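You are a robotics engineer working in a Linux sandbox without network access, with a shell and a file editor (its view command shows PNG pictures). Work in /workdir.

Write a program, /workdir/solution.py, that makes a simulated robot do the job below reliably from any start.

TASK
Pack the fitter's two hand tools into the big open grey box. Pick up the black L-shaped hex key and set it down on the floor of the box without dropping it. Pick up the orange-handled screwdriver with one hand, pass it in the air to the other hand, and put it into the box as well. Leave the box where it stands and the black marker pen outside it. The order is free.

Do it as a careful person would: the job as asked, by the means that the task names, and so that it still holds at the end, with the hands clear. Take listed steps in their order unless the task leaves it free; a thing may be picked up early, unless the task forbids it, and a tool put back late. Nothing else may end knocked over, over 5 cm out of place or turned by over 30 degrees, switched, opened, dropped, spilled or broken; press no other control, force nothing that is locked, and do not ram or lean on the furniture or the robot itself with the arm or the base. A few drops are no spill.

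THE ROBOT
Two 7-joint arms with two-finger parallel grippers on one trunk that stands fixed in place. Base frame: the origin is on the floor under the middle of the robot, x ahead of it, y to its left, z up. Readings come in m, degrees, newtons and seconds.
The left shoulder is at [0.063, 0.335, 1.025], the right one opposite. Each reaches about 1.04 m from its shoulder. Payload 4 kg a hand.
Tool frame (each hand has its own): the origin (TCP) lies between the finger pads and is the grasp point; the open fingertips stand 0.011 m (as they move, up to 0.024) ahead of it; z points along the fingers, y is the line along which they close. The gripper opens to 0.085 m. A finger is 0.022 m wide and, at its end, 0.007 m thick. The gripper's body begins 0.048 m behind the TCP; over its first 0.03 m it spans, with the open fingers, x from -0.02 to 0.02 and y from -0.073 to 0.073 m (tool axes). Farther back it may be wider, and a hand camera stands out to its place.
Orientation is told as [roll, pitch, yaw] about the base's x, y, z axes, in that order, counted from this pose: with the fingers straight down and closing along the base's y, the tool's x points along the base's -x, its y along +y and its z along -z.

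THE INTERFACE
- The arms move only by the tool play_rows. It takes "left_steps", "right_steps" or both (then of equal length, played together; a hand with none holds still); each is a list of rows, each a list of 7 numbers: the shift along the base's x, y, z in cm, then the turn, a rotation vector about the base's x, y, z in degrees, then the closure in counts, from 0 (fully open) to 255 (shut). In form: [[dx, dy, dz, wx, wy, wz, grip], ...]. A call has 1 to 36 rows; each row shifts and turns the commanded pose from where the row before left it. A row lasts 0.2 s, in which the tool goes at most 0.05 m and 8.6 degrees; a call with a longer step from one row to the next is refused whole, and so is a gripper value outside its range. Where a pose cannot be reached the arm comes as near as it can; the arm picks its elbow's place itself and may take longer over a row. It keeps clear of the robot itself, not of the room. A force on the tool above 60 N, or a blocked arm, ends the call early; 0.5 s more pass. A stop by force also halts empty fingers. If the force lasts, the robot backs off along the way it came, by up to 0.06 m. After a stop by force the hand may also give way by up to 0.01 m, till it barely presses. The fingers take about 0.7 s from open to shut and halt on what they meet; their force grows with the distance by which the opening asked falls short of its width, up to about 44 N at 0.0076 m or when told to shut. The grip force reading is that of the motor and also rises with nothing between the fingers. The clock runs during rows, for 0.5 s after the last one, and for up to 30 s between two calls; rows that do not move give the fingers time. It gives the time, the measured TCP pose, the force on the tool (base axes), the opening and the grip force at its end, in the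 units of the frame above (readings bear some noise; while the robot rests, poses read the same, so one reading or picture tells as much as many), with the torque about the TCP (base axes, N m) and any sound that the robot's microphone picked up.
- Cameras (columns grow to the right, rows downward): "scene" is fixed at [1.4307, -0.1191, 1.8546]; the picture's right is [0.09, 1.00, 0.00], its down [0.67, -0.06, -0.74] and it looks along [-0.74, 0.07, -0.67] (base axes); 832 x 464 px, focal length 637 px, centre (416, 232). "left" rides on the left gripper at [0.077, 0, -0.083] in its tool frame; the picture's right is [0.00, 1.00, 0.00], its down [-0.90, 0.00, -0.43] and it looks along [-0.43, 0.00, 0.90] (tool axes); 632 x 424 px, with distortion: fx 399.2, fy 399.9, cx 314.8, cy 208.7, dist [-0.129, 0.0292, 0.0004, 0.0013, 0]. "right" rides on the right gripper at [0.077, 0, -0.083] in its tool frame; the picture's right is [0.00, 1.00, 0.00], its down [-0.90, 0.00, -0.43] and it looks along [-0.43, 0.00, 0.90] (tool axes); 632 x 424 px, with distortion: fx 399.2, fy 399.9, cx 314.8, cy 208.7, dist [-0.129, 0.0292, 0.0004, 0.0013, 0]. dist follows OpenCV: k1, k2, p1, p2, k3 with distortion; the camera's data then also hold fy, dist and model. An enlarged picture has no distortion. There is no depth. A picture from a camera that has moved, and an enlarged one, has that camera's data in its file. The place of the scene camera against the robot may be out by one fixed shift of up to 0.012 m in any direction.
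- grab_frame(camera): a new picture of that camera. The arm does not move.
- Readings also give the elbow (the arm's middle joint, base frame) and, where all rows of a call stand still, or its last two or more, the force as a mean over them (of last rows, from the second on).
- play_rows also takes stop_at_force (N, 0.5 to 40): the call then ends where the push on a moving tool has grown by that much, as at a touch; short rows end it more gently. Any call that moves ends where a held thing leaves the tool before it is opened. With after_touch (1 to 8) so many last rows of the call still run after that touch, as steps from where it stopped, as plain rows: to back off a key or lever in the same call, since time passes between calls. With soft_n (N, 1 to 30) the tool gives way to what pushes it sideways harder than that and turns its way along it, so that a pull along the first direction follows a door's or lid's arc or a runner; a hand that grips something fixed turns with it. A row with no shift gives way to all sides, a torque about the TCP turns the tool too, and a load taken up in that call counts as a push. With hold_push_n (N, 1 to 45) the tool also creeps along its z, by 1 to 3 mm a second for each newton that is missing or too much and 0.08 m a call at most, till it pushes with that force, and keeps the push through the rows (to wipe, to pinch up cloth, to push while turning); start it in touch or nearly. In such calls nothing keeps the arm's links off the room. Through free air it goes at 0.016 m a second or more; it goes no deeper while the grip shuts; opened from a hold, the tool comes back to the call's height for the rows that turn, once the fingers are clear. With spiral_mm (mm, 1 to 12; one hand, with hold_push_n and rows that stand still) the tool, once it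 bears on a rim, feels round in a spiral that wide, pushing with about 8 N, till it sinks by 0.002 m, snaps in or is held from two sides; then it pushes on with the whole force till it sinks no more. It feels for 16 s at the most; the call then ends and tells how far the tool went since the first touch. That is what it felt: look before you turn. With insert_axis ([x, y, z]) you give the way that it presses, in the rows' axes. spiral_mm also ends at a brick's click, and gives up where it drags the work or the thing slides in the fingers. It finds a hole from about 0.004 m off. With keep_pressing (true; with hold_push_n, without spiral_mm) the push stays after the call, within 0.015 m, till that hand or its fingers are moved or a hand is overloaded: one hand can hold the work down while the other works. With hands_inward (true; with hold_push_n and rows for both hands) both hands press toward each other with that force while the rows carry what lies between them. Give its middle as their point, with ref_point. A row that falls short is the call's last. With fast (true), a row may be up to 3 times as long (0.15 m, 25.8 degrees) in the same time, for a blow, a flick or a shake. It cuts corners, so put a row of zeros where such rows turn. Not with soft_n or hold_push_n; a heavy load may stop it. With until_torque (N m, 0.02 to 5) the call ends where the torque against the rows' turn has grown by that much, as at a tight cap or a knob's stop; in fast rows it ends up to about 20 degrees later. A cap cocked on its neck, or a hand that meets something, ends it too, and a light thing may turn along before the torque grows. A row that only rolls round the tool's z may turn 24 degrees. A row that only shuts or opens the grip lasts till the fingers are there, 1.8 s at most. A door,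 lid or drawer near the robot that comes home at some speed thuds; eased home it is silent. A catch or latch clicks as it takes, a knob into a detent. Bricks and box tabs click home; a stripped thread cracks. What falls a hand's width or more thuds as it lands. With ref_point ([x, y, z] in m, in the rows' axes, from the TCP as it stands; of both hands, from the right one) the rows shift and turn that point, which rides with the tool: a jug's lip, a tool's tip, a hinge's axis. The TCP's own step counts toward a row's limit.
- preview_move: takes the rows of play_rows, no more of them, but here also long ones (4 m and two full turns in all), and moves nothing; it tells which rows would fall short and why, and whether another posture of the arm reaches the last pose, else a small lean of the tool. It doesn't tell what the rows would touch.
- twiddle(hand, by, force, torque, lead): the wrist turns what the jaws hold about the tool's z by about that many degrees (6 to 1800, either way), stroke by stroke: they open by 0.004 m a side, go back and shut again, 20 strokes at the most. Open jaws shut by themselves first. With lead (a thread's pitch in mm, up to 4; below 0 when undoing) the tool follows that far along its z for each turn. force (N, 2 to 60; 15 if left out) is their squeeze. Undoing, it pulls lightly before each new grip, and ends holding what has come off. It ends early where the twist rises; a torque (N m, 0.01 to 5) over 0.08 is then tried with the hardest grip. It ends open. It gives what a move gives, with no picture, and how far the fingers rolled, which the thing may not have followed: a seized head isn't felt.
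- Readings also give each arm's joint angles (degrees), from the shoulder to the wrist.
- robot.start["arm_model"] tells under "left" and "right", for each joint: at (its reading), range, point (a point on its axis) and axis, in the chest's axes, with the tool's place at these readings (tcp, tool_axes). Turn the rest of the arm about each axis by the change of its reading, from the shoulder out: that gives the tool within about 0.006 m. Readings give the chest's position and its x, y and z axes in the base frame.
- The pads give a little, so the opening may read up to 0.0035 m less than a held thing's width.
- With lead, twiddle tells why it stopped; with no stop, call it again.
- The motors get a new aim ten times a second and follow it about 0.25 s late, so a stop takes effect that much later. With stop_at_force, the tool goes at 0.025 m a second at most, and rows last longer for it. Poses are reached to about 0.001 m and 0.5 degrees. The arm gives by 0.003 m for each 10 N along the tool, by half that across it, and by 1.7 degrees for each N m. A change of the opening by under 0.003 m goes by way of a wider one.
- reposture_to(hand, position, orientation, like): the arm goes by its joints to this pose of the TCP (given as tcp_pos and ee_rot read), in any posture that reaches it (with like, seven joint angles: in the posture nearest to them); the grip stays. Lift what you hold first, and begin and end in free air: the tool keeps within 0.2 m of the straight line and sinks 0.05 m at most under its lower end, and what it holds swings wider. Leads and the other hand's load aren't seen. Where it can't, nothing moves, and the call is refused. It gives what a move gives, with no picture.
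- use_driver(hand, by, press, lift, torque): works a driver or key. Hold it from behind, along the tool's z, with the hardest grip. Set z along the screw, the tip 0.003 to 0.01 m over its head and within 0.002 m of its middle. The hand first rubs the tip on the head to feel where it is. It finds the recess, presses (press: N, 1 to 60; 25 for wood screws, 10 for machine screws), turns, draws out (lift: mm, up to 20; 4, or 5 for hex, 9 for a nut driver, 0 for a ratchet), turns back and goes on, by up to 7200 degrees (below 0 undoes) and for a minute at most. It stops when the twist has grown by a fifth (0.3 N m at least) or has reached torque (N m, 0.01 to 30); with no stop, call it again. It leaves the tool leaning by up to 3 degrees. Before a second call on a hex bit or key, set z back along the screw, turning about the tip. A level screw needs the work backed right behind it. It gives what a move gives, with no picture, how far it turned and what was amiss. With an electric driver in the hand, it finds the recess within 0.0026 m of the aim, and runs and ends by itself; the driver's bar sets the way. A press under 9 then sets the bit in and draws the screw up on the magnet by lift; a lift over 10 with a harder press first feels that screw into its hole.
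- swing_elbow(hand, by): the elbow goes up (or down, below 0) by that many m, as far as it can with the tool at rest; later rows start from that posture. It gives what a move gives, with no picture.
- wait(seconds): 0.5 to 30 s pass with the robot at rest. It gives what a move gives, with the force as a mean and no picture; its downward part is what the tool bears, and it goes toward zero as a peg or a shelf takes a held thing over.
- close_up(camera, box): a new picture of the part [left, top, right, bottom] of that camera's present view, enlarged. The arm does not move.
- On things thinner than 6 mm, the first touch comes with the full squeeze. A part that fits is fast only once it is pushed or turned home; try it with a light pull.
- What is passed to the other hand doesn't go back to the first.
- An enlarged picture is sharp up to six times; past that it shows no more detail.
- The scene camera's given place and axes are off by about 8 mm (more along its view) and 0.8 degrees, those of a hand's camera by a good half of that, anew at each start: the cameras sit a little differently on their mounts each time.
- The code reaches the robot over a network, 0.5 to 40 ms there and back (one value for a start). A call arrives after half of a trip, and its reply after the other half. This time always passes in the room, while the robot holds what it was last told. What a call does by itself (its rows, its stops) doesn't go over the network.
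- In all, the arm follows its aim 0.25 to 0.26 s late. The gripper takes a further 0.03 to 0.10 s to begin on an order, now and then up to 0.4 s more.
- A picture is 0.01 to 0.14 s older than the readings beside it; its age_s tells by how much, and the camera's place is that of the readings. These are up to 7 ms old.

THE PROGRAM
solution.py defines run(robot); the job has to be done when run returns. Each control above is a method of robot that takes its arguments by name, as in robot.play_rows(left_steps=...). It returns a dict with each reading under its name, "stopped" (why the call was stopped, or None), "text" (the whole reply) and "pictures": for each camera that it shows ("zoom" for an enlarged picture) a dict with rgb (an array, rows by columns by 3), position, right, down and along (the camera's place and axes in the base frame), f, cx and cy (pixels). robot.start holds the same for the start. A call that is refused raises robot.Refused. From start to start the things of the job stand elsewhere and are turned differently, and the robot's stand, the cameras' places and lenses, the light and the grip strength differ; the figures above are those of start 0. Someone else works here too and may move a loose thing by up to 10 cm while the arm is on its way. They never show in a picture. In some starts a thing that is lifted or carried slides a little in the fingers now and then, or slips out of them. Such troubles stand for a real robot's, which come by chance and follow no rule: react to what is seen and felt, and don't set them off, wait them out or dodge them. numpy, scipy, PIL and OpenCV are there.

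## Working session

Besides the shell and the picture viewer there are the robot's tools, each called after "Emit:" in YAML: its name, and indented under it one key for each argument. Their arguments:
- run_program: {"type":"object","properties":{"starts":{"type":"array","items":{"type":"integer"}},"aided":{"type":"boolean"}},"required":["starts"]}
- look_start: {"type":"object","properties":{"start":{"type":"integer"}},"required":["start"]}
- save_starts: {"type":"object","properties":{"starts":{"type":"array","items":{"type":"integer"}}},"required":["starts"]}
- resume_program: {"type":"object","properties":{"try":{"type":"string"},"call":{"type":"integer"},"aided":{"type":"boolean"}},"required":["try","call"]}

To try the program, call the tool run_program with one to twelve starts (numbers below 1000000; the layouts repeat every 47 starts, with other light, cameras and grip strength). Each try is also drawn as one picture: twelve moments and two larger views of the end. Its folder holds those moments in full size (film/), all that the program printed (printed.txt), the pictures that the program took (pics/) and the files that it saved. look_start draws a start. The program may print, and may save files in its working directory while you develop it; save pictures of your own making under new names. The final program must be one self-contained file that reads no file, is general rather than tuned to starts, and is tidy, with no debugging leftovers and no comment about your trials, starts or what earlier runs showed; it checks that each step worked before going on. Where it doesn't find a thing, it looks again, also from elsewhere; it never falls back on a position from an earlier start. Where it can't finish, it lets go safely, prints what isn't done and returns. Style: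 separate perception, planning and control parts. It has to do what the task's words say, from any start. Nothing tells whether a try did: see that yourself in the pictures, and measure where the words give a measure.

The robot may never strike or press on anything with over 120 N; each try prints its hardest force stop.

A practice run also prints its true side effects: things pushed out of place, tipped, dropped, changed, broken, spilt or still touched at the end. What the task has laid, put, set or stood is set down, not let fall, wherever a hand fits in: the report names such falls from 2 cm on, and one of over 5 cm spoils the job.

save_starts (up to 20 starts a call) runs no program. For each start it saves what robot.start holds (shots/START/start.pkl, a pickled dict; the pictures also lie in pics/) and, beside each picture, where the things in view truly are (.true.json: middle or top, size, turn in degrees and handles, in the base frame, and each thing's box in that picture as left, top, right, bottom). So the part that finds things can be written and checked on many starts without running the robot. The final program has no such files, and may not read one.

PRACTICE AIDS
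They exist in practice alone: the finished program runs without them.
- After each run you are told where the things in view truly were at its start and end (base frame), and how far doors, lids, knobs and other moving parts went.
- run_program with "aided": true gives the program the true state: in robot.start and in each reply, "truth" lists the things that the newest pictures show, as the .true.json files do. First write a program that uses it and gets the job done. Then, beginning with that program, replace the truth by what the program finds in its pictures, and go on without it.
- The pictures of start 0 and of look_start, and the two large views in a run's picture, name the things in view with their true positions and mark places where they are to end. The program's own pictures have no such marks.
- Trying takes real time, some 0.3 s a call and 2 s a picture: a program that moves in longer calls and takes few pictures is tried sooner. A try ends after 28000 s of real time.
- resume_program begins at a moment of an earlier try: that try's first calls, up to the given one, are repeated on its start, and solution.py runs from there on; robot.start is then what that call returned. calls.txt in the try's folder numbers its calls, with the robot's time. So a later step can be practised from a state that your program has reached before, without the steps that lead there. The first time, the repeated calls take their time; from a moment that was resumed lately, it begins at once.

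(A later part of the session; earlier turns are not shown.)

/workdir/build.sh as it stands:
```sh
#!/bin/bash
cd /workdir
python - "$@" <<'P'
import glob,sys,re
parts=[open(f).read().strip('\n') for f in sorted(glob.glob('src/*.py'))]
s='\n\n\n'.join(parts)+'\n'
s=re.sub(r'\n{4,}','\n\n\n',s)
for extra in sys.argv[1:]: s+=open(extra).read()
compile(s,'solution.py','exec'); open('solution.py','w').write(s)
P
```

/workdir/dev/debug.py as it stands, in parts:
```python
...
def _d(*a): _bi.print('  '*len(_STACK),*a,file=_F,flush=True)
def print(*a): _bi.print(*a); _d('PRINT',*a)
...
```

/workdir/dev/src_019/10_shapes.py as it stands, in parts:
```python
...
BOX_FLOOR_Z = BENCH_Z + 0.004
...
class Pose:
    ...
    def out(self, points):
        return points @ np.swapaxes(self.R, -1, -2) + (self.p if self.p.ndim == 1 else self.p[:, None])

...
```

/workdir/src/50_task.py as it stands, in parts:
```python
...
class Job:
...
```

```bash
cd /workdir && python dev/sum.py '020_*'; python dev/t_slide.py '020_*' | cut -c1-260; grep -h "best_pick\|plan_pass" runs/020_*/dbg.txt | grep "<" | awk '{print $2,$NF}' | sort | uniq | tr '\n' ' '
```

```text
020_start12: [r1.45/l0/0.021]; pick K; still 0.60/1.4; box 0.65 3.5; put r c0.05 l0; [r0.00/l0/-0.016]; pick S; still 0.81/0.5; held 0.82/12.7/-3.5; box 0.28 2.7; put l c0.48 l0; box 0.28 3.6
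020_start18: [l0.32/l12/0.036]; pick K; still 0.65/1.2; box 0.85 0.5; put l c0.19 l12; [r0.00/l0/-0.016]; pick S; still 0.77/0.9; held 0.77/8.5/-2.2; box 0.78 0.4; put l c0.66 l12; box 0.79 0.3
020_start4: [r0.13/l0/0.036]; pick K; still 0.71/1.2; box 0.80 0.7; put r c0.13 l0; [r0.00/l0/-0.016]; pick S; still 0.79/1.1; held 0.78/11.1/-2.8; box 0.77 1.3; put l c0.31 l0; box 0.81 2.2
020_start55: [l1.02/l24/0.036]; pick K; still 0.78/1.3; box 0.63 0.2; put l c0.36 l24; [r0.00/l0/-0.016]; pick S; still 0.79/0.7; held 0.82/12.0/-1.7; box 0.65 0.2; put l c2.03 l23; box 0.65 0.3
020_start58: [l0.97/l24/0.036]; pick K; still 0.64/0.5; box 0.80 0.2; put l c0.45 l24; [r0.13/l12/-0.016]; pick S; still 0.79/0.2; held 0.85/11.9/-2.8; box 0.80 0.3; put l c1.67 l26; box 0.77 0.3
020_start61: [l4.23/l12/0.052]; pick K; still 0.22/0.3; !hex key isn't between the fingers.; [l4.39/l12/0.052]; pick K; still 0.64/1.0; box 0.70 0.2; put l c3.80 l37; [r0.00/l0/-0.016]; pick S; still 0.94/3.0; held 0.93/14.1/-4.0; box 0.66 3.3; put l c4.84 l37; box 0.69 0.1
020_start62: [l3.91/l34/0.052]; pick K; still 0.75/0.3; box 0.84 0.5; put l c2.48 l34; [r0.00/l0/-0.016]; pick S; still 0.00/7.4; !screwdriver isn't between the fingers.; [r0.00/l0/-0.016]; pick S; still 0.94/2.1; held 0.92/2.7/-0.9; box 0.84 0.1; put l c3.72 l39; box 0.83 0.4
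020_start63: slide K; search K; [r2.01/l24/0.068]; pick K; still 0.85/0.4; box 0.73 0.4; put r c0.23 l24; [r0.00/l0/-0.016]; pick S; still 0.94/2.6; held 0.90/9.6/-2.7; box 0.72 0.3; put l c0.92 l10; box 0.73 0.2
020_start12 key x -4 y -44 (pick -4,-44) g0.0049; sd x 70 y -1 | F 5 
020_start18 key x 4 y 15 (pick 6,16) g0.006; sd x 65 y 5 | F 4 
020_start4 key x -10 y -15 (pick -11,-18) g0.0066; sd x 70 y 8 | F 4 
020_start55 key x -19 y -15 (pick -17,-15) g0.0059; sd x 61 y -0 | F 5 
020_start58 key x -3 y 15 (pick -1,16) g0.0062; sd x 51 y -3 | F 5 
020_start61 key x -16 y 15 (pick -14,13) g0.006; sd x -71 y 1 | F 3 
020_start62 key x -4 y -16 (pick -2,-14) g0.006; sd x 39 y 11 | F 3 
020_start63 key x 13 y -14 (pick 15,-16) g0.0061; sd x 69 y -1 | F 6 
best_pick 0.1s best_pick 0.2s best_pick 0.3s best_pick 0.4s best_pick 0.6s best_pick 0.8s best_pick 0.9s best_pick 1.2s best_pick 1.9s best_pick 2.6s best_pick 26.7s best_pick 28.2s best_pick 3.1s best_pick 9.8s plan_pass 1.4s plan_pass 10.9s plan_pass 15.1s plan_pass 16.2s plan_pass 3.0s plan_pass 3.7s plan_pass 5.6s plan_pass 9.5s 
```

View /workdir/runs/020_start61/film.png

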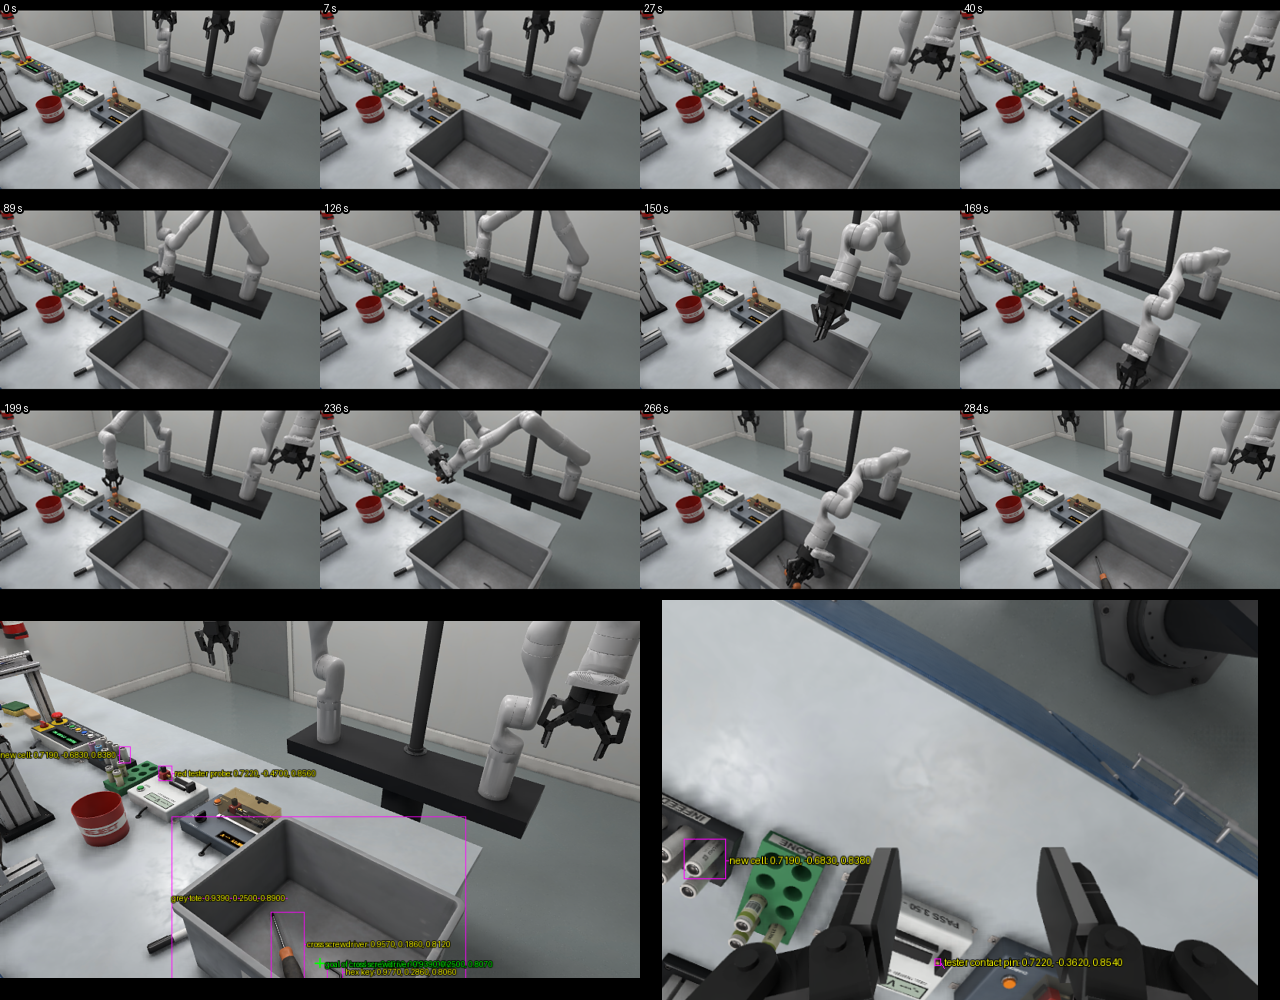

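```bash
cd /workdir && tail -45 runs/020_start61/dbg.txt | cut -c1-220
```

```text
   #61 t200.6 play r n4 f p[ 0.5827 -0.3508  0.8291] gap 0.0271 F[-1.0, 0.4, -1.3] q[   8   42   17   88  -14   52 -117] 
   #62 t202.9 play r n9 f p[ 0.5837 -0.3511  0.9023] gap 0.0271 F[-0.1, -0.3, -0.6] q[   8   37   18   83  -12   62 -119] 
 > plan_pass 
 < plan_pass G((-0.069, 0, 0) [-0.069  0.     0.008] ax [-1.  0.  0.]) A(right c0.71 [ 0.508  -0.3061  0.9061] lean 45 q[ -31   37    0   85  -37   86 -137]) A(left c0.71 [ 0.561  -0.2943  0.9057] lean 45 q[ 34  47   0  
 > pass_on screwdriver
   #63 t221.2 play r n13 f p[ 0.5073 -0.3059  0.9059] gap 0.0271 F[-0.1, 0.3, -0.7] q[ -16   40   13   97  -49   77 -127] 
   #64 t224.8 play l n13 f p[0.612  0.1978 1.0487] gap 0.0852 F[0.4, 0.6, 0.4] q[  7  28   6  72 -22  71  10] 
   #65 t228.2 play l n14 f p[ 0.5608 -0.223   0.9757] gap 0.0852 F[0.0, 1.1, 0.3] q[ 30  48  -7  64 -43  49 -10] 
   #66 grab_frame {'camera': 'right'}
   #67 grab_frame {'camera': 'left'}
   HELD S([ 0.4921 -0.2965  0.8967] yaw 176.0 z1 sc 0.93) apart 14.1 tilt -4.0 err mm [ 1.1  3.5 -3.3] true yaw -180.0 tilt 44
   #68 t230.0 play l n1 f p[ 0.561  -0.2227  0.9761] gap 0.0524 F[0.3, -0.4, -0.9] q[ 30  48  -7  64 -43  49 -10] 
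   #69 t231.3 play l n4 f p[ 0.5612 -0.2255  0.9785] gap 0.0524 F[0.4, -0.9, 0.5] q[ 30  48  -8  63 -41  50  -7] 
   #70 t235.9 play l n8 f5 p[ 0.56   -0.2961  0.9067] gap 0.0524 F[0.4, -0.1, -0.6] q[ 36  58  -8  56 -41  44  -8] 
   #71 t237.0 play l n1 f p[ 0.56   -0.2956  0.9064] gap 0.0303 F[-0.1, 0.8, -0.7] q[ 36  58  -8  55 -41  44  -8] 
   #72 t237.9 play r n1 f p[ 0.5073 -0.3058  0.906 ] gap 0.0472 F[0.3, -0.2, -0.2] q[ -16   40   13   97  -49   77 -127] 
   #73 t240.6 play r n11 f p[ 0.5076 -0.3782  0.9766] gap 0.0472 F[0.0, -0.6, 0.4] q[ -22   38   15   85  -44   92 -131] 
 > pack screwdriver
   #74 t243.2 play r n5 f p[ 0.4687 -0.4134  1.0216] gap 0.0472 F[-0.2, 0.4, 0.1] q[ -18   28   17   83  -30   92 -126] 
   #75 t244.9 play r n6 f p[ 0.4198 -0.5001  1.1195] gap 0.0472 F[1.0, 0.1, 0.3] q[ -10   12   20   80   -4   89 -121] 
   #76 t251.8 play l n29 f p[0.8866 0.2711 1.0537] gap 0.0295 F[0.1, -0.1, 0.4] q[  7  52  22  35 -30  60 -48] 
   #77 grab_frame {'camera': 'scene'}
   BOXCHECK 0.66 3.3 False
   way A(left c4.84 [0.9683 0.2511 0.8482] lean 37 q[  1  52   0  34  -9  58 -55])
   > put_down screwdriver
     #78 t261.1 play l n13 f5 p[0.9638 0.2516 0.8586] gap 0.0295 F[-1.0, 0.4, -0.8] q[  5  77  21  16 -31  53 -52] 
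     #79 t265.0 play l n32 f3 p[0.9664 0.2519 0.8451] gap 0.0295 F[-0.3, 0.1, 1.2] q[  5  79  21  14 -31  53 -53] stopped in row 17 (left hand): TOUCH; 
     #80 t266.4 play l n4 f p[0.9673 0.2526 0.848 ] gap 0.0295 F[0.4, -0.8, -0.5] q[  5  79  22  13 -31  53 -53] 
     #81 t267.3 play l n1 f p[0.9672 0.2522 0.8479] gap 0.043 F[0.6, 0.1, 0.5] q[  5  79  22  13 -31  53 -53] 
     #82 t268.9 play l n5 f p[0.9594 0.2536 0.8574] gap 0.043 F[-0.3, 0.2, 1.0] q[  6  75  21  21 -31  50 -50] 
     #83 t272.9 play l n17 f p[0.8857 0.2704 1.0542] gap 0.043 F[1.3, -0.4, 0.0] q[  7  52  20  35 -28  60 -48] 
     #84 t274.0 play l n1 f p[0.8857 0.2705 1.0541] gap 0.0848 F[0.5, 1.3, -0.5] q[  7  52  20  34 -28  60 -48] 
     #85 grab_frame {'camera': 'left'}
     SEEN screwdriver [0.81] S([0.957  0.1839 0.8195] yaw -126.2 z1 sc 0.22) err mm [-0.  -2.1  7.5] true yaw -125.0 tilt 173
 > inspect 
   #86 grab_frame {'camera': 'scene'}
   BOXCHECK 0.69 0.1 False
   #87 t278.4 play l n12 f p[0.8324 0.2541 1.0951] gap 0.0848 F[-1.1, -0.3, -0.6] q[ 14  39  16  55 -11  48  -1] 
   #88 grab_frame {'camera': 'left'}
   SEEN hex key [1.0] S([0.9325 0.2992 0.8065] yaw -0.1 z-1 sc 0.57) err mm [ 0.1 -2.4  0.5] true yaw 180.0 tilt 0
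   SEEN screwdriver [0.82] S([0.9562 0.1834 0.8195] yaw -126.0 z1 sc 0.38) err mm [-0.8 -2.6  7.5] true yaw -125.0 tilt 173
 > finish 
   #89 t284.5 play l n18 f p[0.4189 0.5006 1.1195] gap 0.0848 F[0.1, 0.2, -0.2] q[-11  11  19  81  -4  88  30] 
   PRINT The hex key is packed.
   PRINT The screwdriver is packed.
```

```bash
cd /workdir && cat > dev/short.py <<'E'
WRIST_REACH = 0.70
_lp=Job.put_down
def _put2(self,tool,way):
    t=way.goal@tool.grip.pose
    _d('DIP %.1f'%np.degrees(np.arcsin(t.R[2,0])),'middle above floor %.1f'%(1000*(t.out(tool.shape.middle)[2]-BOX_FLOOR_Z-tool.shape.height)))
    return _lp(self,tool,way)
Job.put_down=_put2
E
./build.sh dev/debug.py dev/short.py && echo ok
```

```text
ok
```

Emit:
run_program:
  starts: [62,61,58]
  aided: true

```text
start 62: the program ran to its end; ended at 616 s after 192 calls; force stops 0; side effects: none; picture: runs/021_start62/film.png
truly, at the start (base frame, m): hex key middle [0.679, -0.319, 0.802], turned -61.0 degrees; grey tote middle [0.968, 0.081, 0.89], turned 5.0 degrees; cross screwdriver middle [0.578, -0.282, 0.815], turned -97.0 degrees
truly, at the end (base frame, m): hex key middle [0.598, -0.136, 0.802], turned -136.0 degrees; grey tote middle [0.954, 0.084, 0.89], turned 6.0 degrees; cross screwdriver middle [0.953, 0.062, 0.816], turned -49.0 degrees
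truly, parts that move: amber charger hood turns from 0 (shut) to 80 (open) degrees: -0 at the start, -0 to -0 on the way, -0 at the end; red charger probe slides from 0 (shut) to 13 (open) mm: 0 at the start, 0 to 0 on the way, 0 at the end; orange charge button slides from 0 (shut) to 3 (open) mm: -0 at the start, -0 to -0 on the way, -0 at the end; black charge dial turns from 0 (shut) to 90 (open) degrees: 0 at the start, 0 to 0 on the way, 0 at the end; tester contact pin slides from 0 (shut) to 4 (open) mm: -0 at the start, -0 to -0 on the way, -0 at the end; red tester probe slides from 0 (shut) to 13 (open) mm: 0 at the start, 0 to 0 on the way, 0 at the end; charger contact pin slides from 0 (shut) to 4 (open) mm: -0 at the start, -0 to -0 on the way, -0 at the end; green test button slides from 0 (shut) to 3 (open) mm: -0 at the start, -0 to -0 on the way, -0 at the end
Setback: the hex key didn't come down where the ground should be.
Setback: the hex key didn't come down where the ground should be.
Setback: the hex key didn't come down where the ground should be.
Setback: the hex key didn't come down where the ground should be.
Setback: the hex key didn't come down where the ground should be.
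Setback: the hex key didn't come down where the ground should be.
Setback: the hex key didn't come down where the ground should be.
Setback: the hex key didn't come down where the ground should be.
Not done: the hex key isn't packed.
The screwdriver is packed.

start 61: the program ran to its end; ended at 768 s after 298 calls; force stops 0; side effects: hex key was dropped, not set down; cross screwdriver was let fall 4 cm into its place; picture: runs/021_start61/film.png
truly, at the start (base frame, m): hex key middle [0.465, -0.067, 0.802], turned 156.0 degrees; grey tote middle [0.939, 0.25, 0.89], turned 89.0 degrees; cross screwdriver middle [0.572, -0.363, 0.815], turned -131.0 degrees
truly, at the end (base frame, m): hex key middle [0.948, 0.349, 0.806], turned 155.0 degrees; grey tote middle [0.939, 0.25, 0.89], turned 89.0 degrees; cross screwdriver middle [0.941, 0.271, 0.819], turned -63.0 degrees; red tester probe middle [0.722, -0.47, 0.856], slid to 0.0 (shut 0.0, open 0.013)
truly, parts that move: red tester probe slides from 0 (shut) to 13 (open) mm: 0 at the start, 0 to 0 on the way, 0 at the end; amber charger hood turns from 0 (shut) to 80 (open) degrees: -0 at the start, -0 to -0 on the way, -0 at the end; red charger probe slides from 0 (shut) to 13 (open) mm: 0 at the start, 0 to 0 on the way, 0 at the end; orange charge button slides from 0 (shut) to 3 (open) mm: -0 at the start, -0 to -0 on the way, -0 at the end; green test button slides from 0 (shut) to 3 (open) mm: -0 at the start, -0 to -0 on the way, -0 at the end; black charge dial turns from 0 (shut) to 90 (open) degrees: 0 at the start, 0 to 0 on the way, 0 at the end; tester contact pin slides from 0 (shut) to 4 (open) mm: -0 at the start, -0 to -0 on the way, -0 at the end;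 charger contact pin slides from 0 (shut) to 4 (open) mm: -0 at the start, -0 to -0 on the way, -0 at the end
Setback: the hex key slipped out of the left hand.
Setback: no way for the fingers to get at the hex key.
Setback: no way for the fingers to get at the hex key.
Setback: no way for the fingers to get at the hex key.
Setback: no way for the fingers to get at the hex key.
Setback: no way for the fingers to get at the hex key.
Setback: no way for the fingers to get at the hex key.
Setback: no way for the fingers to get at the hex key.
Setback: no way for the fingers to get at the hex key.
Setback: no way for the fingers to get at the hex key.
Not done: the hex key isn't packed.
The screwdriver is packed.

start 58: the program ran to its end; ended at 223 s after 84 calls; force stops 0; side effects: none; picture: runs/021_start58/film.png
truly, at the start (base frame, m): hex key middle [0.601, -0.203, 0.802], turned 171.0 degrees; grey tote middle [0.915, 0.204, 0.89], turned -33.0 degrees; cross screwdriver middle [0.683, -0.39, 0.815], turned 115.0 degrees
truly, at the end (base frame, m): hex key middle [0.927, 0.192, 0.806], turned -180.0 degrees; grey tote middle [0.915, 0.204, 0.89], turned -33.0 degrees; cross screwdriver middle [0.955, 0.249, 0.816], turned -17.0 degrees
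truly, parts that move: amber charger hood turns from 0 (shut) to 80 (open) degrees: -0 at the start, -0 to -0 on the way, -0 at the end; red tester probe slides from 0 (shut) to 13 (open) mm: 0 at the start, 0 to 0 on the way, 0 at the end; orange charge button slides from 0 (shut) to 3 (open) mm: -0 at the start, -0 to -0 on the way, -0 at the end; red charger probe slides from 0 (shut) to 13 (open) mm: 0 at the start, 0 to 0 on the way, 0 at the end; black charge dial turns from 0 (shut) to 90 (open) degrees: 0 at the start, 0 to 0 on the way, 0 at the end; tester contact pin slides from 0 (shut) to 4 (open) mm: -0 at the start, -0 to -0 on the way, -0 at the end; green test button slides from 0 (shut) to 3 (open) mm: -0 at the start, -0 to -0 on the way, -0 at the end; charger contact pin slides from 0 (shut) to 4 (open) mm: -0 at the start, -0 to -0 on the way, -0 at the end
The hex key is packed.
The screwdriver is packed.
```

```bash
cd /workdir && python dev/sum.py '021_*' | cut -c1-1500; grep -n "DIP" runs/021_*/dbg.txt; awk '/> pack hex/{c++} c==1' runs/021_start62/dbg.txt | head -24 | cut -c1-230; echo; awk '/> pack hex/{c++} c==1' runs/021_start61/dbg.txt | head -24 | cut -c1-230
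```

```text
021_start58: [l1.45/l34/0.036]; pick K; still 0.61/0.3; box 0.80 0.2; put l c0.39 l34; [r0.18/l10/-0.016]; pick S; still 0.92/2.1; held 0.91/4.0/0.0; box 0.79 0.2; put l c1.73 l31; box 0.80 0.1
021_start61: [l8.00/l0/0.036]; pick K; still 0.69/0.5; set_aside K; put l c0.00 l0; [l15.40/l0/0.083]; pick K; still 0.64/1.6; box 0.72 0.1; put l c13.80 l42; !!#52 tstopped in row 10 (left hand): the held thing left the tool; the commanded pose is now the measured one; !hex key slipped out of the left hand.; search K; !Setback: no way for the fingers to get at the hex key.; search K; !Setback: no way for the fingers to get at the hex key.; search K; !Setback: no way for the fingers to get at the hex key.; [r0.00/l0/-0.016]; pick S; still 0.94/2.7; held 0.84/10.4/-2.8; box 0.58 6.1; put l c16.04 l42; search K; !Setback: no way for the fingers to get at the hex key.; search K; !Setback: no way for the fingers to get at the hex key.; search K; !Setback: no way for the fingers to get at the hex key.; search K; !Setback: no way for the fingers to get at the hex key.; search K; !Setback: no way for the fingers to get at the hex key.; search K; !Setback: no way for the fingers to get at the hex key.; box 0.75 0.1; !Not done: the hex key isn't packed.
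021_start62: [r8.83/l24/0.052]; pick K; still 0.76/0.2; set_aside K; put r c0.17 l24; [l9.90/l12/0.083]; pick K; still 0.57/1.3; box 0.88 0.6; put l c8.37 l42; !hex key didn't come down where the ground should be.; box 0.90 0.2; put l c8.75 l42; !hex key didn't come down where the ground should be.; box 0.87 0.6; put l c8.42 l42; !hex key didn't come down where the ground should be.; box 0.88 0.1; put l c8.43 l42; !hex key didn't come down where the ground should be.; set_aside K; put l c0.04 l12; [r0.00/l0/-0.016]; pick S; still 0.79/1.0; held 0.85/10.7/-3.6; box 0.86 0.1; put l c6.81 l36; [l10.57/l12/0.083]; pick K; still 0.64/2.6; box 0.88 0.3; put l c8.57 l42; !hex key didn't come down where the ground should be.; box 0.82 0.2; put l c8.49 l42; !hex key didn't come down where the ground should be.; box 0.87 0.2; put l c9.24 l42; !hex key didn't come down where the ground should be.; box 0.85 0.1; put l c10.03 l42; !hex key didn't come down where the ground should be.; set_aside K; put l c0.04 l12; box 0.88 2.0; !Not done: the hex key isn't packed.
runs/021_start58/dbg.txt:58:   DIP -0.0 middle above floor 0.0
runs/021_start58/dbg.txt:111:   DIP -0.0 middle above floor 6.7
runs/021_start61/dbg.txt:52:   DIP 0.0 middle above floor -4.0
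runs/021_start61/dbg.txt:85:   DIP 42.0 middle above floor 22.8
runs/021_start61/dbg.txt:185:   DIP 25.0 middle above floor 22.1
runs/021_start62/dbg.txt:57:   DIP -0.0 middle above floor -4.0
runs/021_start62/dbg.txt:90:   DIP 25.0 middle above floor 15.6
runs/021_start62/dbg.txt:108:   DIP 25.0 middle above floor 15.6
runs/021_start62/dbg.txt:125:   DIP 25.0 middle above floor 15.6
runs/021_start62/dbg.txt:142:   DIP 25.0 middle above floor 15.6
runs/021_start62/dbg.txt:158:   DIP 0.0 middle above floor -4.0
runs/021_start62/dbg.txt:208:   DIP -12.0 middle above floor 15.4
runs/021_start62/dbg.txt:240:   DIP 25.0 middle above floor 15.6
runs/021_start62/dbg.txt:258:   DIP 25.0 middle above floor 15.6
runs/021_start62/dbg.txt:276:   DIP 25.0 middle above floor 15.6
runs/021_start62/dbg.txt:295:   DIP 25.0 middle above floor 15.6
runs/021_start62/dbg.txt:304:   DIP -0.0 middle above floor -4.0
 > pack hex key
   #57 t176.3 play l n20 f p[0.8853 0.1383 1.0684] gap 0.0054 F[-0.8, 0.7, 0.5] q[ 21  52  28  38 -31  53 -14] 
   #58 grab_frame {'camera': 'scene'}
   BOXCHECK 0.88 0.6 False
   DIP 25.0 middle above floor 15.6
   way A(left c8.37 [0.939  0.1241 0.862 ] lean 42 q[ 12  51   0  37  -2  50 -24])
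   > put_down hex key
     #59 t185.2 play l n13 f5 p[0.9381 0.1259 0.8717] gap 0.0054 F[0.4, 0.3, 0.4] q[ 19  69  23  37 -34  36 -10] 
     #60 t191.9 play l n31 f3 p[0.9399 0.1237 0.8458] gap 0.0054 F[0.4, -0.8, 0.1] q[ 19  70  24  39 -38  32  -8]  the left wrist leant on something, up to 13 N
     #61 t195.2 play l n14 f p[0.8835 0.139  1.0587] gap 0.0054 F[0.7, -0.2, -0.7] q[ 21  52  28  39 -31  52 -14]  the left wrist leant on something, up to 14 N
 PRINT Setback: the hex key didn't come down where the ground should be.
 > locate_box 
   #62 grab_frame {'camera': 'scene'}
   < find_box S([0.983  0.0884 0.8   ] yaw 4.9 z1 sc 0.86) 2.6s err mm [19.   6.4  0. ] true yaw 5.0 tilt 0
   #63 t199.3 play l n3 f p[0.8788 0.1296 1.0783] gap 0.0054 F[0.5, 0.9, -0.4] q[ 21  52  28  34 -30  57 -15] 
   #64 t201.2 play l n6 f p[0.8287 0.1116 1.2286] gap 0.0054 F[0.0, 0.4, -0.8] q[ 28  43  36  29 -23  66 -11] 
   #65 grab_frame {'camera': 'left'}
   < find_box S([0.9663 0.0815 0.8   ] yaw 5.1 z1 sc 0.97) 0.9s err mm [ 2.3 -0.5  0. ] true yaw 5.0 tilt 0

 > pack hex key
   #50 t172.4 play l n28 f p[0.8594 0.3018 1.0846] gap 0.0061 F[-1.0, -0.6, -0.8] q[ 10  42  18  54 -16  44   6] 
   #51 grab_frame {'camera': 'scene'}
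   BOXCHECK 0.72 0.1 False
   DIP 42.0 middle above floor 22.8
   way A(left c13.80 [0.9615 0.3012 0.8785] lean 42 q[ 3 42  0 53  3 44 -4])
   > put_down hex key
     #52 t179.3 play l n14 f5 p[0.9251 0.2999 0.9529] gap 0.0 F[-0.5, -0.5, -0.3] q[  9  57  18  47 -21  35   8] stopped in row 10 (left hand): the held thing left the tool; the commanded pose is now the measured one
     #53 t180.2 play l n1 f p[0.9249 0.2999 0.9523] gap 0.0201 F[-0.8, -0.6, 0.6] q[  9  57  18  47 -21  35   8] 
 PRINT Setback: the hex key slipped out of the left hand.
 > search hex key
   #54 t182.7 play l n9 f p[0.841  0.298  1.1054] gap 0.0201 F[-0.2, 0.9, -0.3] q[  8  47  20  34 -16  68   3] 
   #55 t184.1 play l n1 f p[0.8413 0.2984 1.106 ] gap 0.0852 F[0.4, 0.1, -0.4] q[  8  47  20  34 -16  68   3] 
   #56 grab_frame {'camera': 'left'}
   SEEN hex key [1.0] S([0.9036 0.3515 0.8065] yaw -26.2 z1 sc 0.42) err mm [ 1.5 -1.3  0.5] true yaw 154.0 tilt 180
   SEEN hex key [1.0] S([0.9036 0.3515 0.8065] yaw -26.2 z1 sc 0.57) err mm [ 1.5 -1.3  0.5] true yaw 154.0 tilt 180
 > best_pick hex key
 PRINT Setback: no way for the fingers to get at the hex key.
 > search hex key
   #57 t186.6 play l n5 f p[0.8634 0.3387 1.1056] gap 0.0852 F[-0.3, -0.1, 0.1] q[  2  53  18  22 -18  74   5] 
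   #58 grab_frame {'camera': 'left'}
   SEEN hex key [1.0] S([0.9035 0.3512 0.8065] yaw -26.0 z1 sc 0.23) err mm [ 1.4 -1.5  0.5] true yaw 154.0 tilt 180
   SEEN hex key [1.0] S([0.9035 0.3512 0.8065] yaw -26.0 z1 sc 0.23) err mm [ 1.4 -1.5  0.5] true yaw 154.0 tilt 180
 > best_pick hex key
```

```bash
cd /workdir && sed -n 55,90p runs/021_start61/dbg.txt | cut -c1-200; python - <<'E'
import pickle,numpy as np
s,L=pickle.load(open('runs/021_start61/log.pkl','rb'))
for i in range(40,57):
    n,k,r,st=L[i-1]
    t=[x for x in (r.get('truth') or []) if x['name']=='hex key']
    print(i,n,r['left_tcp_pos'],r['left_ee_rot'],r['left_finger_gap'],r['left_grip_force'],t and (t[0]['centre'],t[0].get('yaw'),t[0].get('tilt')))
print(L[51][2]['text'][:1200])
E
ls runs/021_start61/ runs/021_start61/pics | head -40
```

```text
     #32 t107.4 play l n6 f5 p[0.4886 0.0857 0.834 ] gap 0.0059 F[0.2, 0.1, -0.7] q[ 22  39 -13  94  10  48 112] 
     #33 t110.5 play l n31 f3 p[0.4883 0.0848 0.8242] gap 0.0059 F[-0.4, 0.0, 0.4] q[ 22  40 -12  94  11  47 112] stopped in row 13 (left hand): TOUCH; 
     #34 t111.4 play l n1 f p[0.4883 0.0848 0.8241] gap 0.02 F[-0.2, 0.1, 1.1] q[ 22  40 -12  94  11  47 111] 
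     #35 t112.9 play l n5 f p[0.4884 0.0851 0.8364] gap 0.02 F[-0.1, 0.0, -0.9] q[ 22  39 -13  94  10  48 112] 
     #36 t114.6 play l n6 f p[0.4882 0.0848 0.8954] gap 0.02 F[-0.4, 0.1, -0.3] q[ 21  34 -14  89  10  58 112] 
     #37 t115.9 play l n1 f p[0.4884 0.0856 0.8952] gap 0.0852 F[0.3, 0.1, 0.2] q[ 21  34 -14  90  10  58 113] 
     #38 grab_frame {'camera': 'left'}
     cal left 5 [ 0.0037 -0.0052  0.0086  0.0005  0.0001 -0.0033]
     SEEN hex key [1.0] S([0.5197 0.1027 0.8025] yaw -149.9 z-1 sc 0.57) err mm [-1.8 -0.3  0.5] true yaw 30.0 tilt 0
 > best_pick hex key
 < best_pick A(left c15.40 [0.4479 0.061  0.8244] lean 0 q[ 35  29   0  92   0  59 115]) (0.083, 0, 0) 103.5s 
 > pick hex key
   #39 t147.4 play l n5 f p[0.4472 0.061  0.9247] gap 0.0852 F[-0.3, -0.3, 0.7] q[ 24  30 -15  92   9  60 107] 
   #40 grab_frame {'camera': 'left'}
   cal left 6 [ 0.0037 -0.0052  0.0086  0.0004  0.     -0.0032]
   SEEN hex key [1.0] S([0.5199 0.103  0.8025] yaw -150.0 z-1 sc 0.57) err mm [-1.6  0.   0.5] true yaw 30.0 tilt 0
   #41 t150.2 play l n1 f p[0.4476 0.0611 0.9245] gap 0.0199 F[0.1, -0.2, -0.4] q[ 24  30 -15  92   9  60 107] 
   #42 t151.3 play l n3 f p[0.4476 0.0611 0.9245] gap 0.0199 F[0.2, 0.0, 0.0] q[ 24  30 -15  92   9  60 107] 
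   #43 t155.5 play l n7 f5 p[0.4482 0.0617 0.8323] gap 0.0199 F[0.2, -0.2, -0.2] q[ 26  37 -13  98  11  46 106] 
   #44 t158.0 play l n12 f3 p[0.4485 0.0615 0.8242] gap 0.0199 F[0.2, 0.8, 0.6] q[ 26  38 -13  98  12  45 106] stopped in row 10 (left hand): TOUCH; 
   #45 t159.5 play l n5 f p[0.4485 0.0615 0.8242] gap 0.0199 F[0.3, 0.2, 1.9] q[ 26  38 -13  98  12  45 106] 
   #46 grab_frame {'camera': 'left'}
   STILL S([0.5187 0.1019 0.8025] yaw -150.0 z-1 sc 0.64) apart 1.6 err mm [-2.7 -1.   0.5] true yaw 30.0 tilt 0
   #47 t161.2 play l n1 f p[0.4486 0.0614 0.8243] gap 0.0061 F[-0.6, 0.2, 3.5] q[ 26  38 -13  98  11  45 106] 
   #48 t162.6 play l n4 f p[0.4485 0.061  0.831 ] gap 0.0061 F[-0.7, 0.0, 0.3] q[ 26  38 -13  98  11  46 106] 
   #49 t164.9 play l n9 f p[0.4664 0.0618 0.9027] gap 0.0061 F[-1.0, -0.7, -0.7] q[ 24  33 -15  90  10  58 109] 
 > pack hex key
   #50 t172.4 play l n28 f p[0.8594 0.3018 1.0846] gap 0.0061 F[-1.0, -0.6, -0.8] q[ 10  42  18  54 -16  44   6] 
   #51 grab_frame {'camera': 'scene'}
   BOXCHECK 0.72 0.1 False
   DIP 42.0 middle above floor 22.8
   way A(left c13.80 [0.9615 0.3012 0.8785] lean 42 q[ 3 42  0 53  3 44 -4])
   > put_down hex key
     #52 t179.3 play l n14 f5 p[0.9251 0.2999 0.9529] gap 0.0 F[-0.5, -0.5, -0.3] q[  9  57  18  47 -21  35   8] stopped in row 10 (left hand): the held thing left the tool; the commanded pose is now 
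     #53 t180.2 play l n1 f p[0.9249 0.2999 0.9523] gap 0.0201 F[-0.8, -0.6, 0.6] q[  9  57  18  47 -21  35   8] 
 PRINT Setback: the hex key slipped out of the left hand.
40 grab_frame [0.4472, 0.061, 0.9247] [0.0, -0.2, 30.3] 0.0852 0.1 ([0.475, 0.094, 0.802], 30.0, 0)
41 play_rows [0.4476, 0.0611, 0.9245] [0.0, -0.1, 30.3] 0.0199 0.1 ([0.475, 0.094, 0.802], 30.0, 0)
42 play_rows [0.4476, 0.0611, 0.9245] [0.0, -0.1, 30.3] 0.0199 0.2 ([0.475, 0.094, 0.802], 30.0, 0)
43 play_rows [0.4482, 0.0617, 0.8323] [0.1, -0.1, 29.8] 0.0199 0.1 ([0.475, 0.094, 0.802], 30.0, 0)
44 play_rows [0.4485, 0.0615, 0.8242] [0.1, -0.1, 29.8] 0.0199 0.0 ([0.475, 0.094, 0.802], 30.0, 0)
45 play_rows [0.4485, 0.0615, 0.8242] [0.0, 0.0, 29.8] 0.0199 0.2 ([0.475, 0.094, 0.802], 30.0, 0)
46 grab_frame [0.4485, 0.0615, 0.8242] [0.0, 0.0, 29.8] 0.0199 0.2 ([0.475, 0.094, 0.802], 30.0, 0)
47 play_rows [0.4486, 0.0614, 0.8243] [0.0, 0.0, 29.8] 0.0061 30.4 ([0.475, 0.094, 0.803], 30.0, 0)
48 play_rows [0.4485, 0.061, 0.831] [0.0, 0.0, 29.8] 0.0061 30.0 ([0.475, 0.093, 0.81], 29.0, 1)
49 play_rows [0.4664, 0.0618, 0.9027] [0.0, 0.0, 29.8] 0.0061 30.0 ([0.493, 0.094, 0.881], 29.0, 1)
50 play_rows [0.8594, 0.3018, 1.0846] [0.2, 42.3, 180.0] 0.0061 30.8 ([0.845, 0.287, 1.042], 179.0, 42)
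51 grab_frame [0.8594, 0.3018, 1.0846] [0.2, 42.3, 180.0] 0.0061 30.8 ([0.845, 0.287, 1.042], 179.0, 42)
52 play_rows [0.9251, 0.2999, 0.9529] [0.2, 42.2, 180.0] 0.0 23.5 ([0.949, 0.347, 0.806], 154.0, 180)
53 play_rows [0.9249, 0.2999, 0.9523] [0.2, 42.2, 180.0] 0.0201 0.1 ([0.949, 0.347, 0.806], 154.0, 180)
54 play_rows [0.841, 0.298, 1.1054] [0.3, 32.4, -179.8] 0.0201 0.2 ([0.949, 0.347, 0.806], 154.0, 180)
55 play_rows [0.8413, 0.2984, 1.106] [0.2, 32.4, -179.7] 0.0852 0.0 ([0.949, 0.347, 0.806], 154.0, 180)
56 grab_frame [0.8413, 0.2984, 1.106] [0.2, 32.4, -179.7] 0.0852 0.0 ([0.949, 0.347, 0.806], 154.0, 180)
t: 179.3
left_tcp_pos: [0.9251, 0.2999, 0.9529]
left_ee_rot: [0.2, 42.2, 180.0]
left_wrist_force: [-0.5, -0.5, -0.3]
left_moment: [0.01, -0.01, -0.02]
left_finger_gap: 0.0
left_grip_force: 23.5
left_joint angles: [8.6, 57.0, 17.8, 47.3, -21.0, 35.4, 8.2]
left_elbow: [0.4081, 0.2806, 1.2535]
right_tcp_pos: [0.4204, -0.4998, 1.1201]
right_ee_rot: [0.1, -0.4, 180.0]
right_wrist_force: [-0.2, 0.6, 0.8]
right_moment: [-0.02, 0.0, 0.03]
right_finger_gap: 0.085
right_grip_force: 0.1
right_joint angles: [10.9, 14.0, 48.4, 80.8, -10.2, 90.1, 36.6]
right_elbow: [0.1677, -0.3149, 1.4316]
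left joints allow a turn about the tool's z of: [200.0, -200.0]
chest position: [0.0001, 0.0001, 1.0249]
chest axes: [[1.0, 0.0, 0.0], [0.0, 1.0, 0.0], [0.0, 0.0, 1.0]]
stopped in row 10 (left hand): the held thing left the tool; the commanded pose is now the measured one
runs/021_start61/:
calls.txt
dbg.txt
film
film.png
log.pkl
pics
printed.txt
solution.py

runs/021_start61/pics:
000_left.json
000_left.png
000_right.json
000_right.png
000_scene.json
000_scene.png
001_scene.json
001_scene.png
006_left.json
006_left.png
009_left.json
009_left.png
013_right.json
013_right.png
015_right.json
015_right.png
019_right.json
019_right.png
021_right.json
021_right.png
024_right.json
024_right.png
028_left.json
028_left.png
036_left.json
036_left.png
050_left.json
050_left.png
053_left.json
```

```bash
cd /workdir && sed -n 48,54p runs/021_start61/calls.txt | cut -c1-200; python - <<'E'
import pickle,numpy as np
s,L=pickle.load(open('runs/021_start61/log.pkl','rb'))
rows=np.round(L[51][1]['left_steps'],4).tolist()
open('solution.py','w').write('''
ROWS=%r
def run(robot):
    def show(r):
        t=[x for x in (r.get('truth') or []) if x['name']=='hex key']
        print(r['t'],r['left_tcp_pos'],r['left_finger_gap'],r['left_grip_force'],r['left_wrist_force'],t and (t[0]['centre'],t[0].get('yaw'),t[0].get('tilt')),r.get('stopped'))
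    show(robot.grab_frame(camera='left'))
    for row in ROWS[:12]:
        r=robot.play_rows(left_steps=[row],stop_at_force=5); show(r)
        if r['stopped']: break
    show(robot.grab_frame(camera='left'))
'''%rows)
E
```

```text
48 162.6 s play_rows
49 164.9 s play_rows
50 172.4 s play_rows
51 172.4 s grab_frame
52 179.3 s play_rows
53 180.2 s play_rows
54 182.7 s play_rows
```

Emit:
resume_program:
  try: "021_start61"
  call: 51
  aided: true

```text
start 61: the program crashed; ended at 174 s after 1 calls; force stops 0; side effects: hex key is still touched; picture: runs/022_start61/film.png
truly, at the start (base frame, m): hex key middle [0.465, -0.067, 0.802], turned 156.0 degrees; grey tote middle [0.939, 0.25, 0.89], turned 89.0 degrees; cross screwdriver middle [0.572, -0.363, 0.815], turned -131.0 degrees
truly, at the end (base frame, m): hex key middle [0.844, 0.287, 1.042], turned 180.0 degrees; grey tote middle [0.939, 0.25, 0.89], turned 89.0 degrees; cross screwdriver middle [0.572, -0.363, 0.815], turned -131.0 degrees; red tester probe middle [0.722, -0.47, 0.856], slid to 0.0 (shut 0.0, open 0.013); new cell middle [0.719, -0.683, 0.838], turned -111.0 degrees
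truly, parts that move: red tester probe slides from 0 (shut) to 13 (open) mm: 0 at the start, 0 to 0 on the way, 0 at the end; amber charger hood turns from 0 (shut) to 80 (open) degrees: -0 at the start, -0 to -0 on the way, -0 at the end; red charger probe slides from 0 (shut) to 13 (open) mm: 0 at the start, 0 to 0 on the way, 0 at the end; orange charge button slides from 0 (shut) to 3 (open) mm: -0 at the start, -0 to -0 on the way, -0 at the end; green test button slides from 0 (shut) to 3 (open) mm: -0 at the start, -0 to -0 on the way, -0 at the end; black charge dial turns from 0 (shut) to 90 (open) degrees: 0 at the start, 0 to 0 on the way, 0 at the end; top left drawer slides from 0 (shut) to 380 (open) mm: 0 at the start, 0 to 0 on the way, 0 at the end; middle left drawer slides from 0 (shut) to 380 (open) mm: 0 at the start, 0 to 0 on the way, 0 at the end
Traceback (most recent call last):
  File "solution.py", line 7, in run
    show(robot.grab_frame(camera='left'))
    ~~~~^^^^^^^^^^^^^^^^^^^^^^^^^^^^^^^^^
  File "solution.py", line 6, in show
    print(r['t'],r['left_tcp_pos'],r['left_finger_gap'],r['left_grip_force'],r['left_wrist_force'],t and (t[0]['centre'],t[0].get('yaw'),t[0].get('tilt')),r.get('stopped'))
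          ~^^^^^
KeyError: 't'
```

```bash
cd /workdir && sed -i "s/    show(robot.grab_frame(camera='left'))/    robot.grab_frame(camera='left')/" solution.py && cat solution.py | cut -c1-150
```

```text
ROWS=[[0.2714, -0.0017, -0.5476, 0.0041, 0.0083, 0.0037, 255.0], [0.5428, -0.0035, -1.0952, 0.0082, 0.0167, 0.0075, 255.0], [0.8142, -0.0052, -1.6427,
def run(robot):
    def show(r):
        t=[x for x in (r.get('truth') or []) if x['name']=='hex key']
        print(r['t'],r['left_tcp_pos'],r['left_finger_gap'],r['left_grip_force'],r['left_wrist_force'],t and (t[0]['centre'],t[0].get('yaw'),t[0].get(
    robot.grab_frame(camera='left')
    for row in ROWS[:12]:
        r=robot.play_rows(left_steps=[row],stop_at_force=5); show(r)
        if r['stopped']: break
    robot.grab_frame(camera='left')
```

Emit:
resume_program:
  try: "021_start61"
  call: 51
  aided: true

```text
start 61: the program ran to its end; ended at 188 s after 14 calls; force stops 0; side effects: hex key is still touched; picture: runs/023_start61/film.png
truly, at the start (base frame, m): hex key middle [0.465, -0.067, 0.802], turned 156.0 degrees; grey tote middle [0.939, 0.25, 0.89], turned 89.0 degrees; cross screwdriver middle [0.572, -0.363, 0.815], turned -131.0 degrees
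truly, at the end (base frame, m): hex key middle [0.933, 0.286, 0.861], turned 179.0 degrees; grey tote middle [0.939, 0.25, 0.89], turned 89.0 degrees; cross screwdriver middle [0.572, -0.363, 0.815], turned -131.0 degrees; marker pen middle [1.045, -0.01, 0.809], turned -20.0 degrees; red tester probe middle [0.722, -0.47, 0.856], slid to 0.0 (shut 0.0, open 0.013); new cell middle [0.719, -0.683, 0.838], turned -111.0 degrees
truly, parts that move: red tester probe slides from 0 (shut) to 13 (open) mm: 0 at the start, 0 to 0 on the way, 0 at the end
174.4 [0.8621, 0.302, 1.0786] 0.0058 29.8 [-0.3, 0.7, -0.1] ([0.847, 0.287, 1.036], 180.0, 42) None
175.4 [0.8673, 0.3023, 1.0672] 0.0058 30.3 [-0.1, -0.2, 0.5] ([0.852, 0.287, 1.024], 180.0, 42) None
176.7 [0.8755, 0.3017, 1.051] 0.0058 29.9 [0.4, -0.4, -0.2] ([0.86, 0.287, 1.008], 180.0, 42) None
177.9 [0.8832, 0.3013, 1.0355] 0.0058 30.8 [0.0, -1.2, -0.4] ([0.868, 0.286, 0.993], 180.0, 42) None
179.2 [0.8913, 0.301, 1.0192] 0.0058 30.1 [-0.8, 0.6, 0.8] ([0.876, 0.286, 0.976], 180.0, 42) None
180.4 [0.9003, 0.3012, 1.0028] 0.0058 30.6 [-0.3, 0.4, -0.5] ([0.885, 0.286, 0.96], 180.0, 42) None
181.6 [0.9078, 0.3013, 0.9861] 0.0058 30.0 [-0.2, 1.0, -0.6] ([0.893, 0.286, 0.943], 180.0, 42) None
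182.9 [0.9158, 0.3014, 0.9699] 0.0058 29.6 [-0.2, 1.2, 0.0] ([0.901, 0.286, 0.927], 180.0, 42) None
184.1 [0.9239, 0.3012, 0.9526] 0.0058 29.9 [1.5, 0.6, 0.7] ([0.909, 0.286, 0.91], 180.0, 42) None
185.4 [0.9319, 0.3007, 0.9359] 0.0058 29.9 [0.2, 0.4, -0.3] ([0.917, 0.286, 0.893], 179.0, 42) None
186.6 [0.9403, 0.3005, 0.9196] 0.0058 30.0 [-0.2, 0.0, -1.1] ([0.925, 0.286, 0.877], 179.0, 42) None
187.8 [0.9484, 0.3004, 0.9036] 0.0058 30.1 [0.5, 0.2, -0.4] ([0.933, 0.286, 0.861], 179.0, 42) None
```

```bash
cd /workdir && python - <<'E'
import pickle,numpy as np
s,L=pickle.load(open('runs/021_start61/log.pkl','rb'))
rows=L[51][1]['left_steps']
open('solution.py','w').write('''
ROWS=%r
def run(robot):
    def show(r):
        t=[x for x in (r.get('truth') or []) if x['name']=='hex key']
        print(r['t'],r['left_tcp_pos'],r['left_finger_gap'],r['left_grip_force'],r['left_wrist_force'],t and (t[0]['centre'],t[0].get('yaw'),t[0].get('tilt')),r.get('stopped'))
    r=robot.play_rows(left_steps=ROWS,stop_at_force=5); show(r)
'''%rows)
E
```

```text
(no output)
```

Emit:
resume_program:
  try: "021_start61"
  call: 51
  aided: true

```text
start 61: the program ran to its end; ended at 183 s after 1 calls; force stops 0; side effects: hex key is still touched; picture: runs/024_start61/film.png
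truly, at the start (base frame, m): hex key middle [0.465, -0.067, 0.802], turned 156.0 degrees; grey tote middle [0.939, 0.25, 0.89], turned 89.0 degrees; cross screwdriver middle [0.572, -0.363, 0.815], turned -131.0 degrees
truly, at the end (base frame, m): hex key middle [0.941, 0.286, 0.845], turned 179.0 degrees; grey tote middle [0.939, 0.25, 0.89], turned 89.0 degrees; cross screwdriver middle [0.572, -0.363, 0.815], turned -131.0 degrees; parts bin middle [1.26, 0.27, 0.862], turned -90.0 degrees; marker pen middle [1.045, -0.01, 0.809], turned -20.0 degrees; red tester probe middle [0.722, -0.47, 0.856], slid to 0.0 (shut 0.0, open 0.013); new cell middle [0.719, -0.683, 0.838], turned -111.0 degrees
truly, parts that move: red tester probe slides from 0 (shut) to 13 (open) mm: 0 at the start, 0 to 0 on the way, 0 at the end
183.1 [0.9568, 0.3004, 0.888] 0.0058 30.2 [0.0, 0.0, -0.1] ([0.941, 0.286, 0.845], 179.0, 42) None
```

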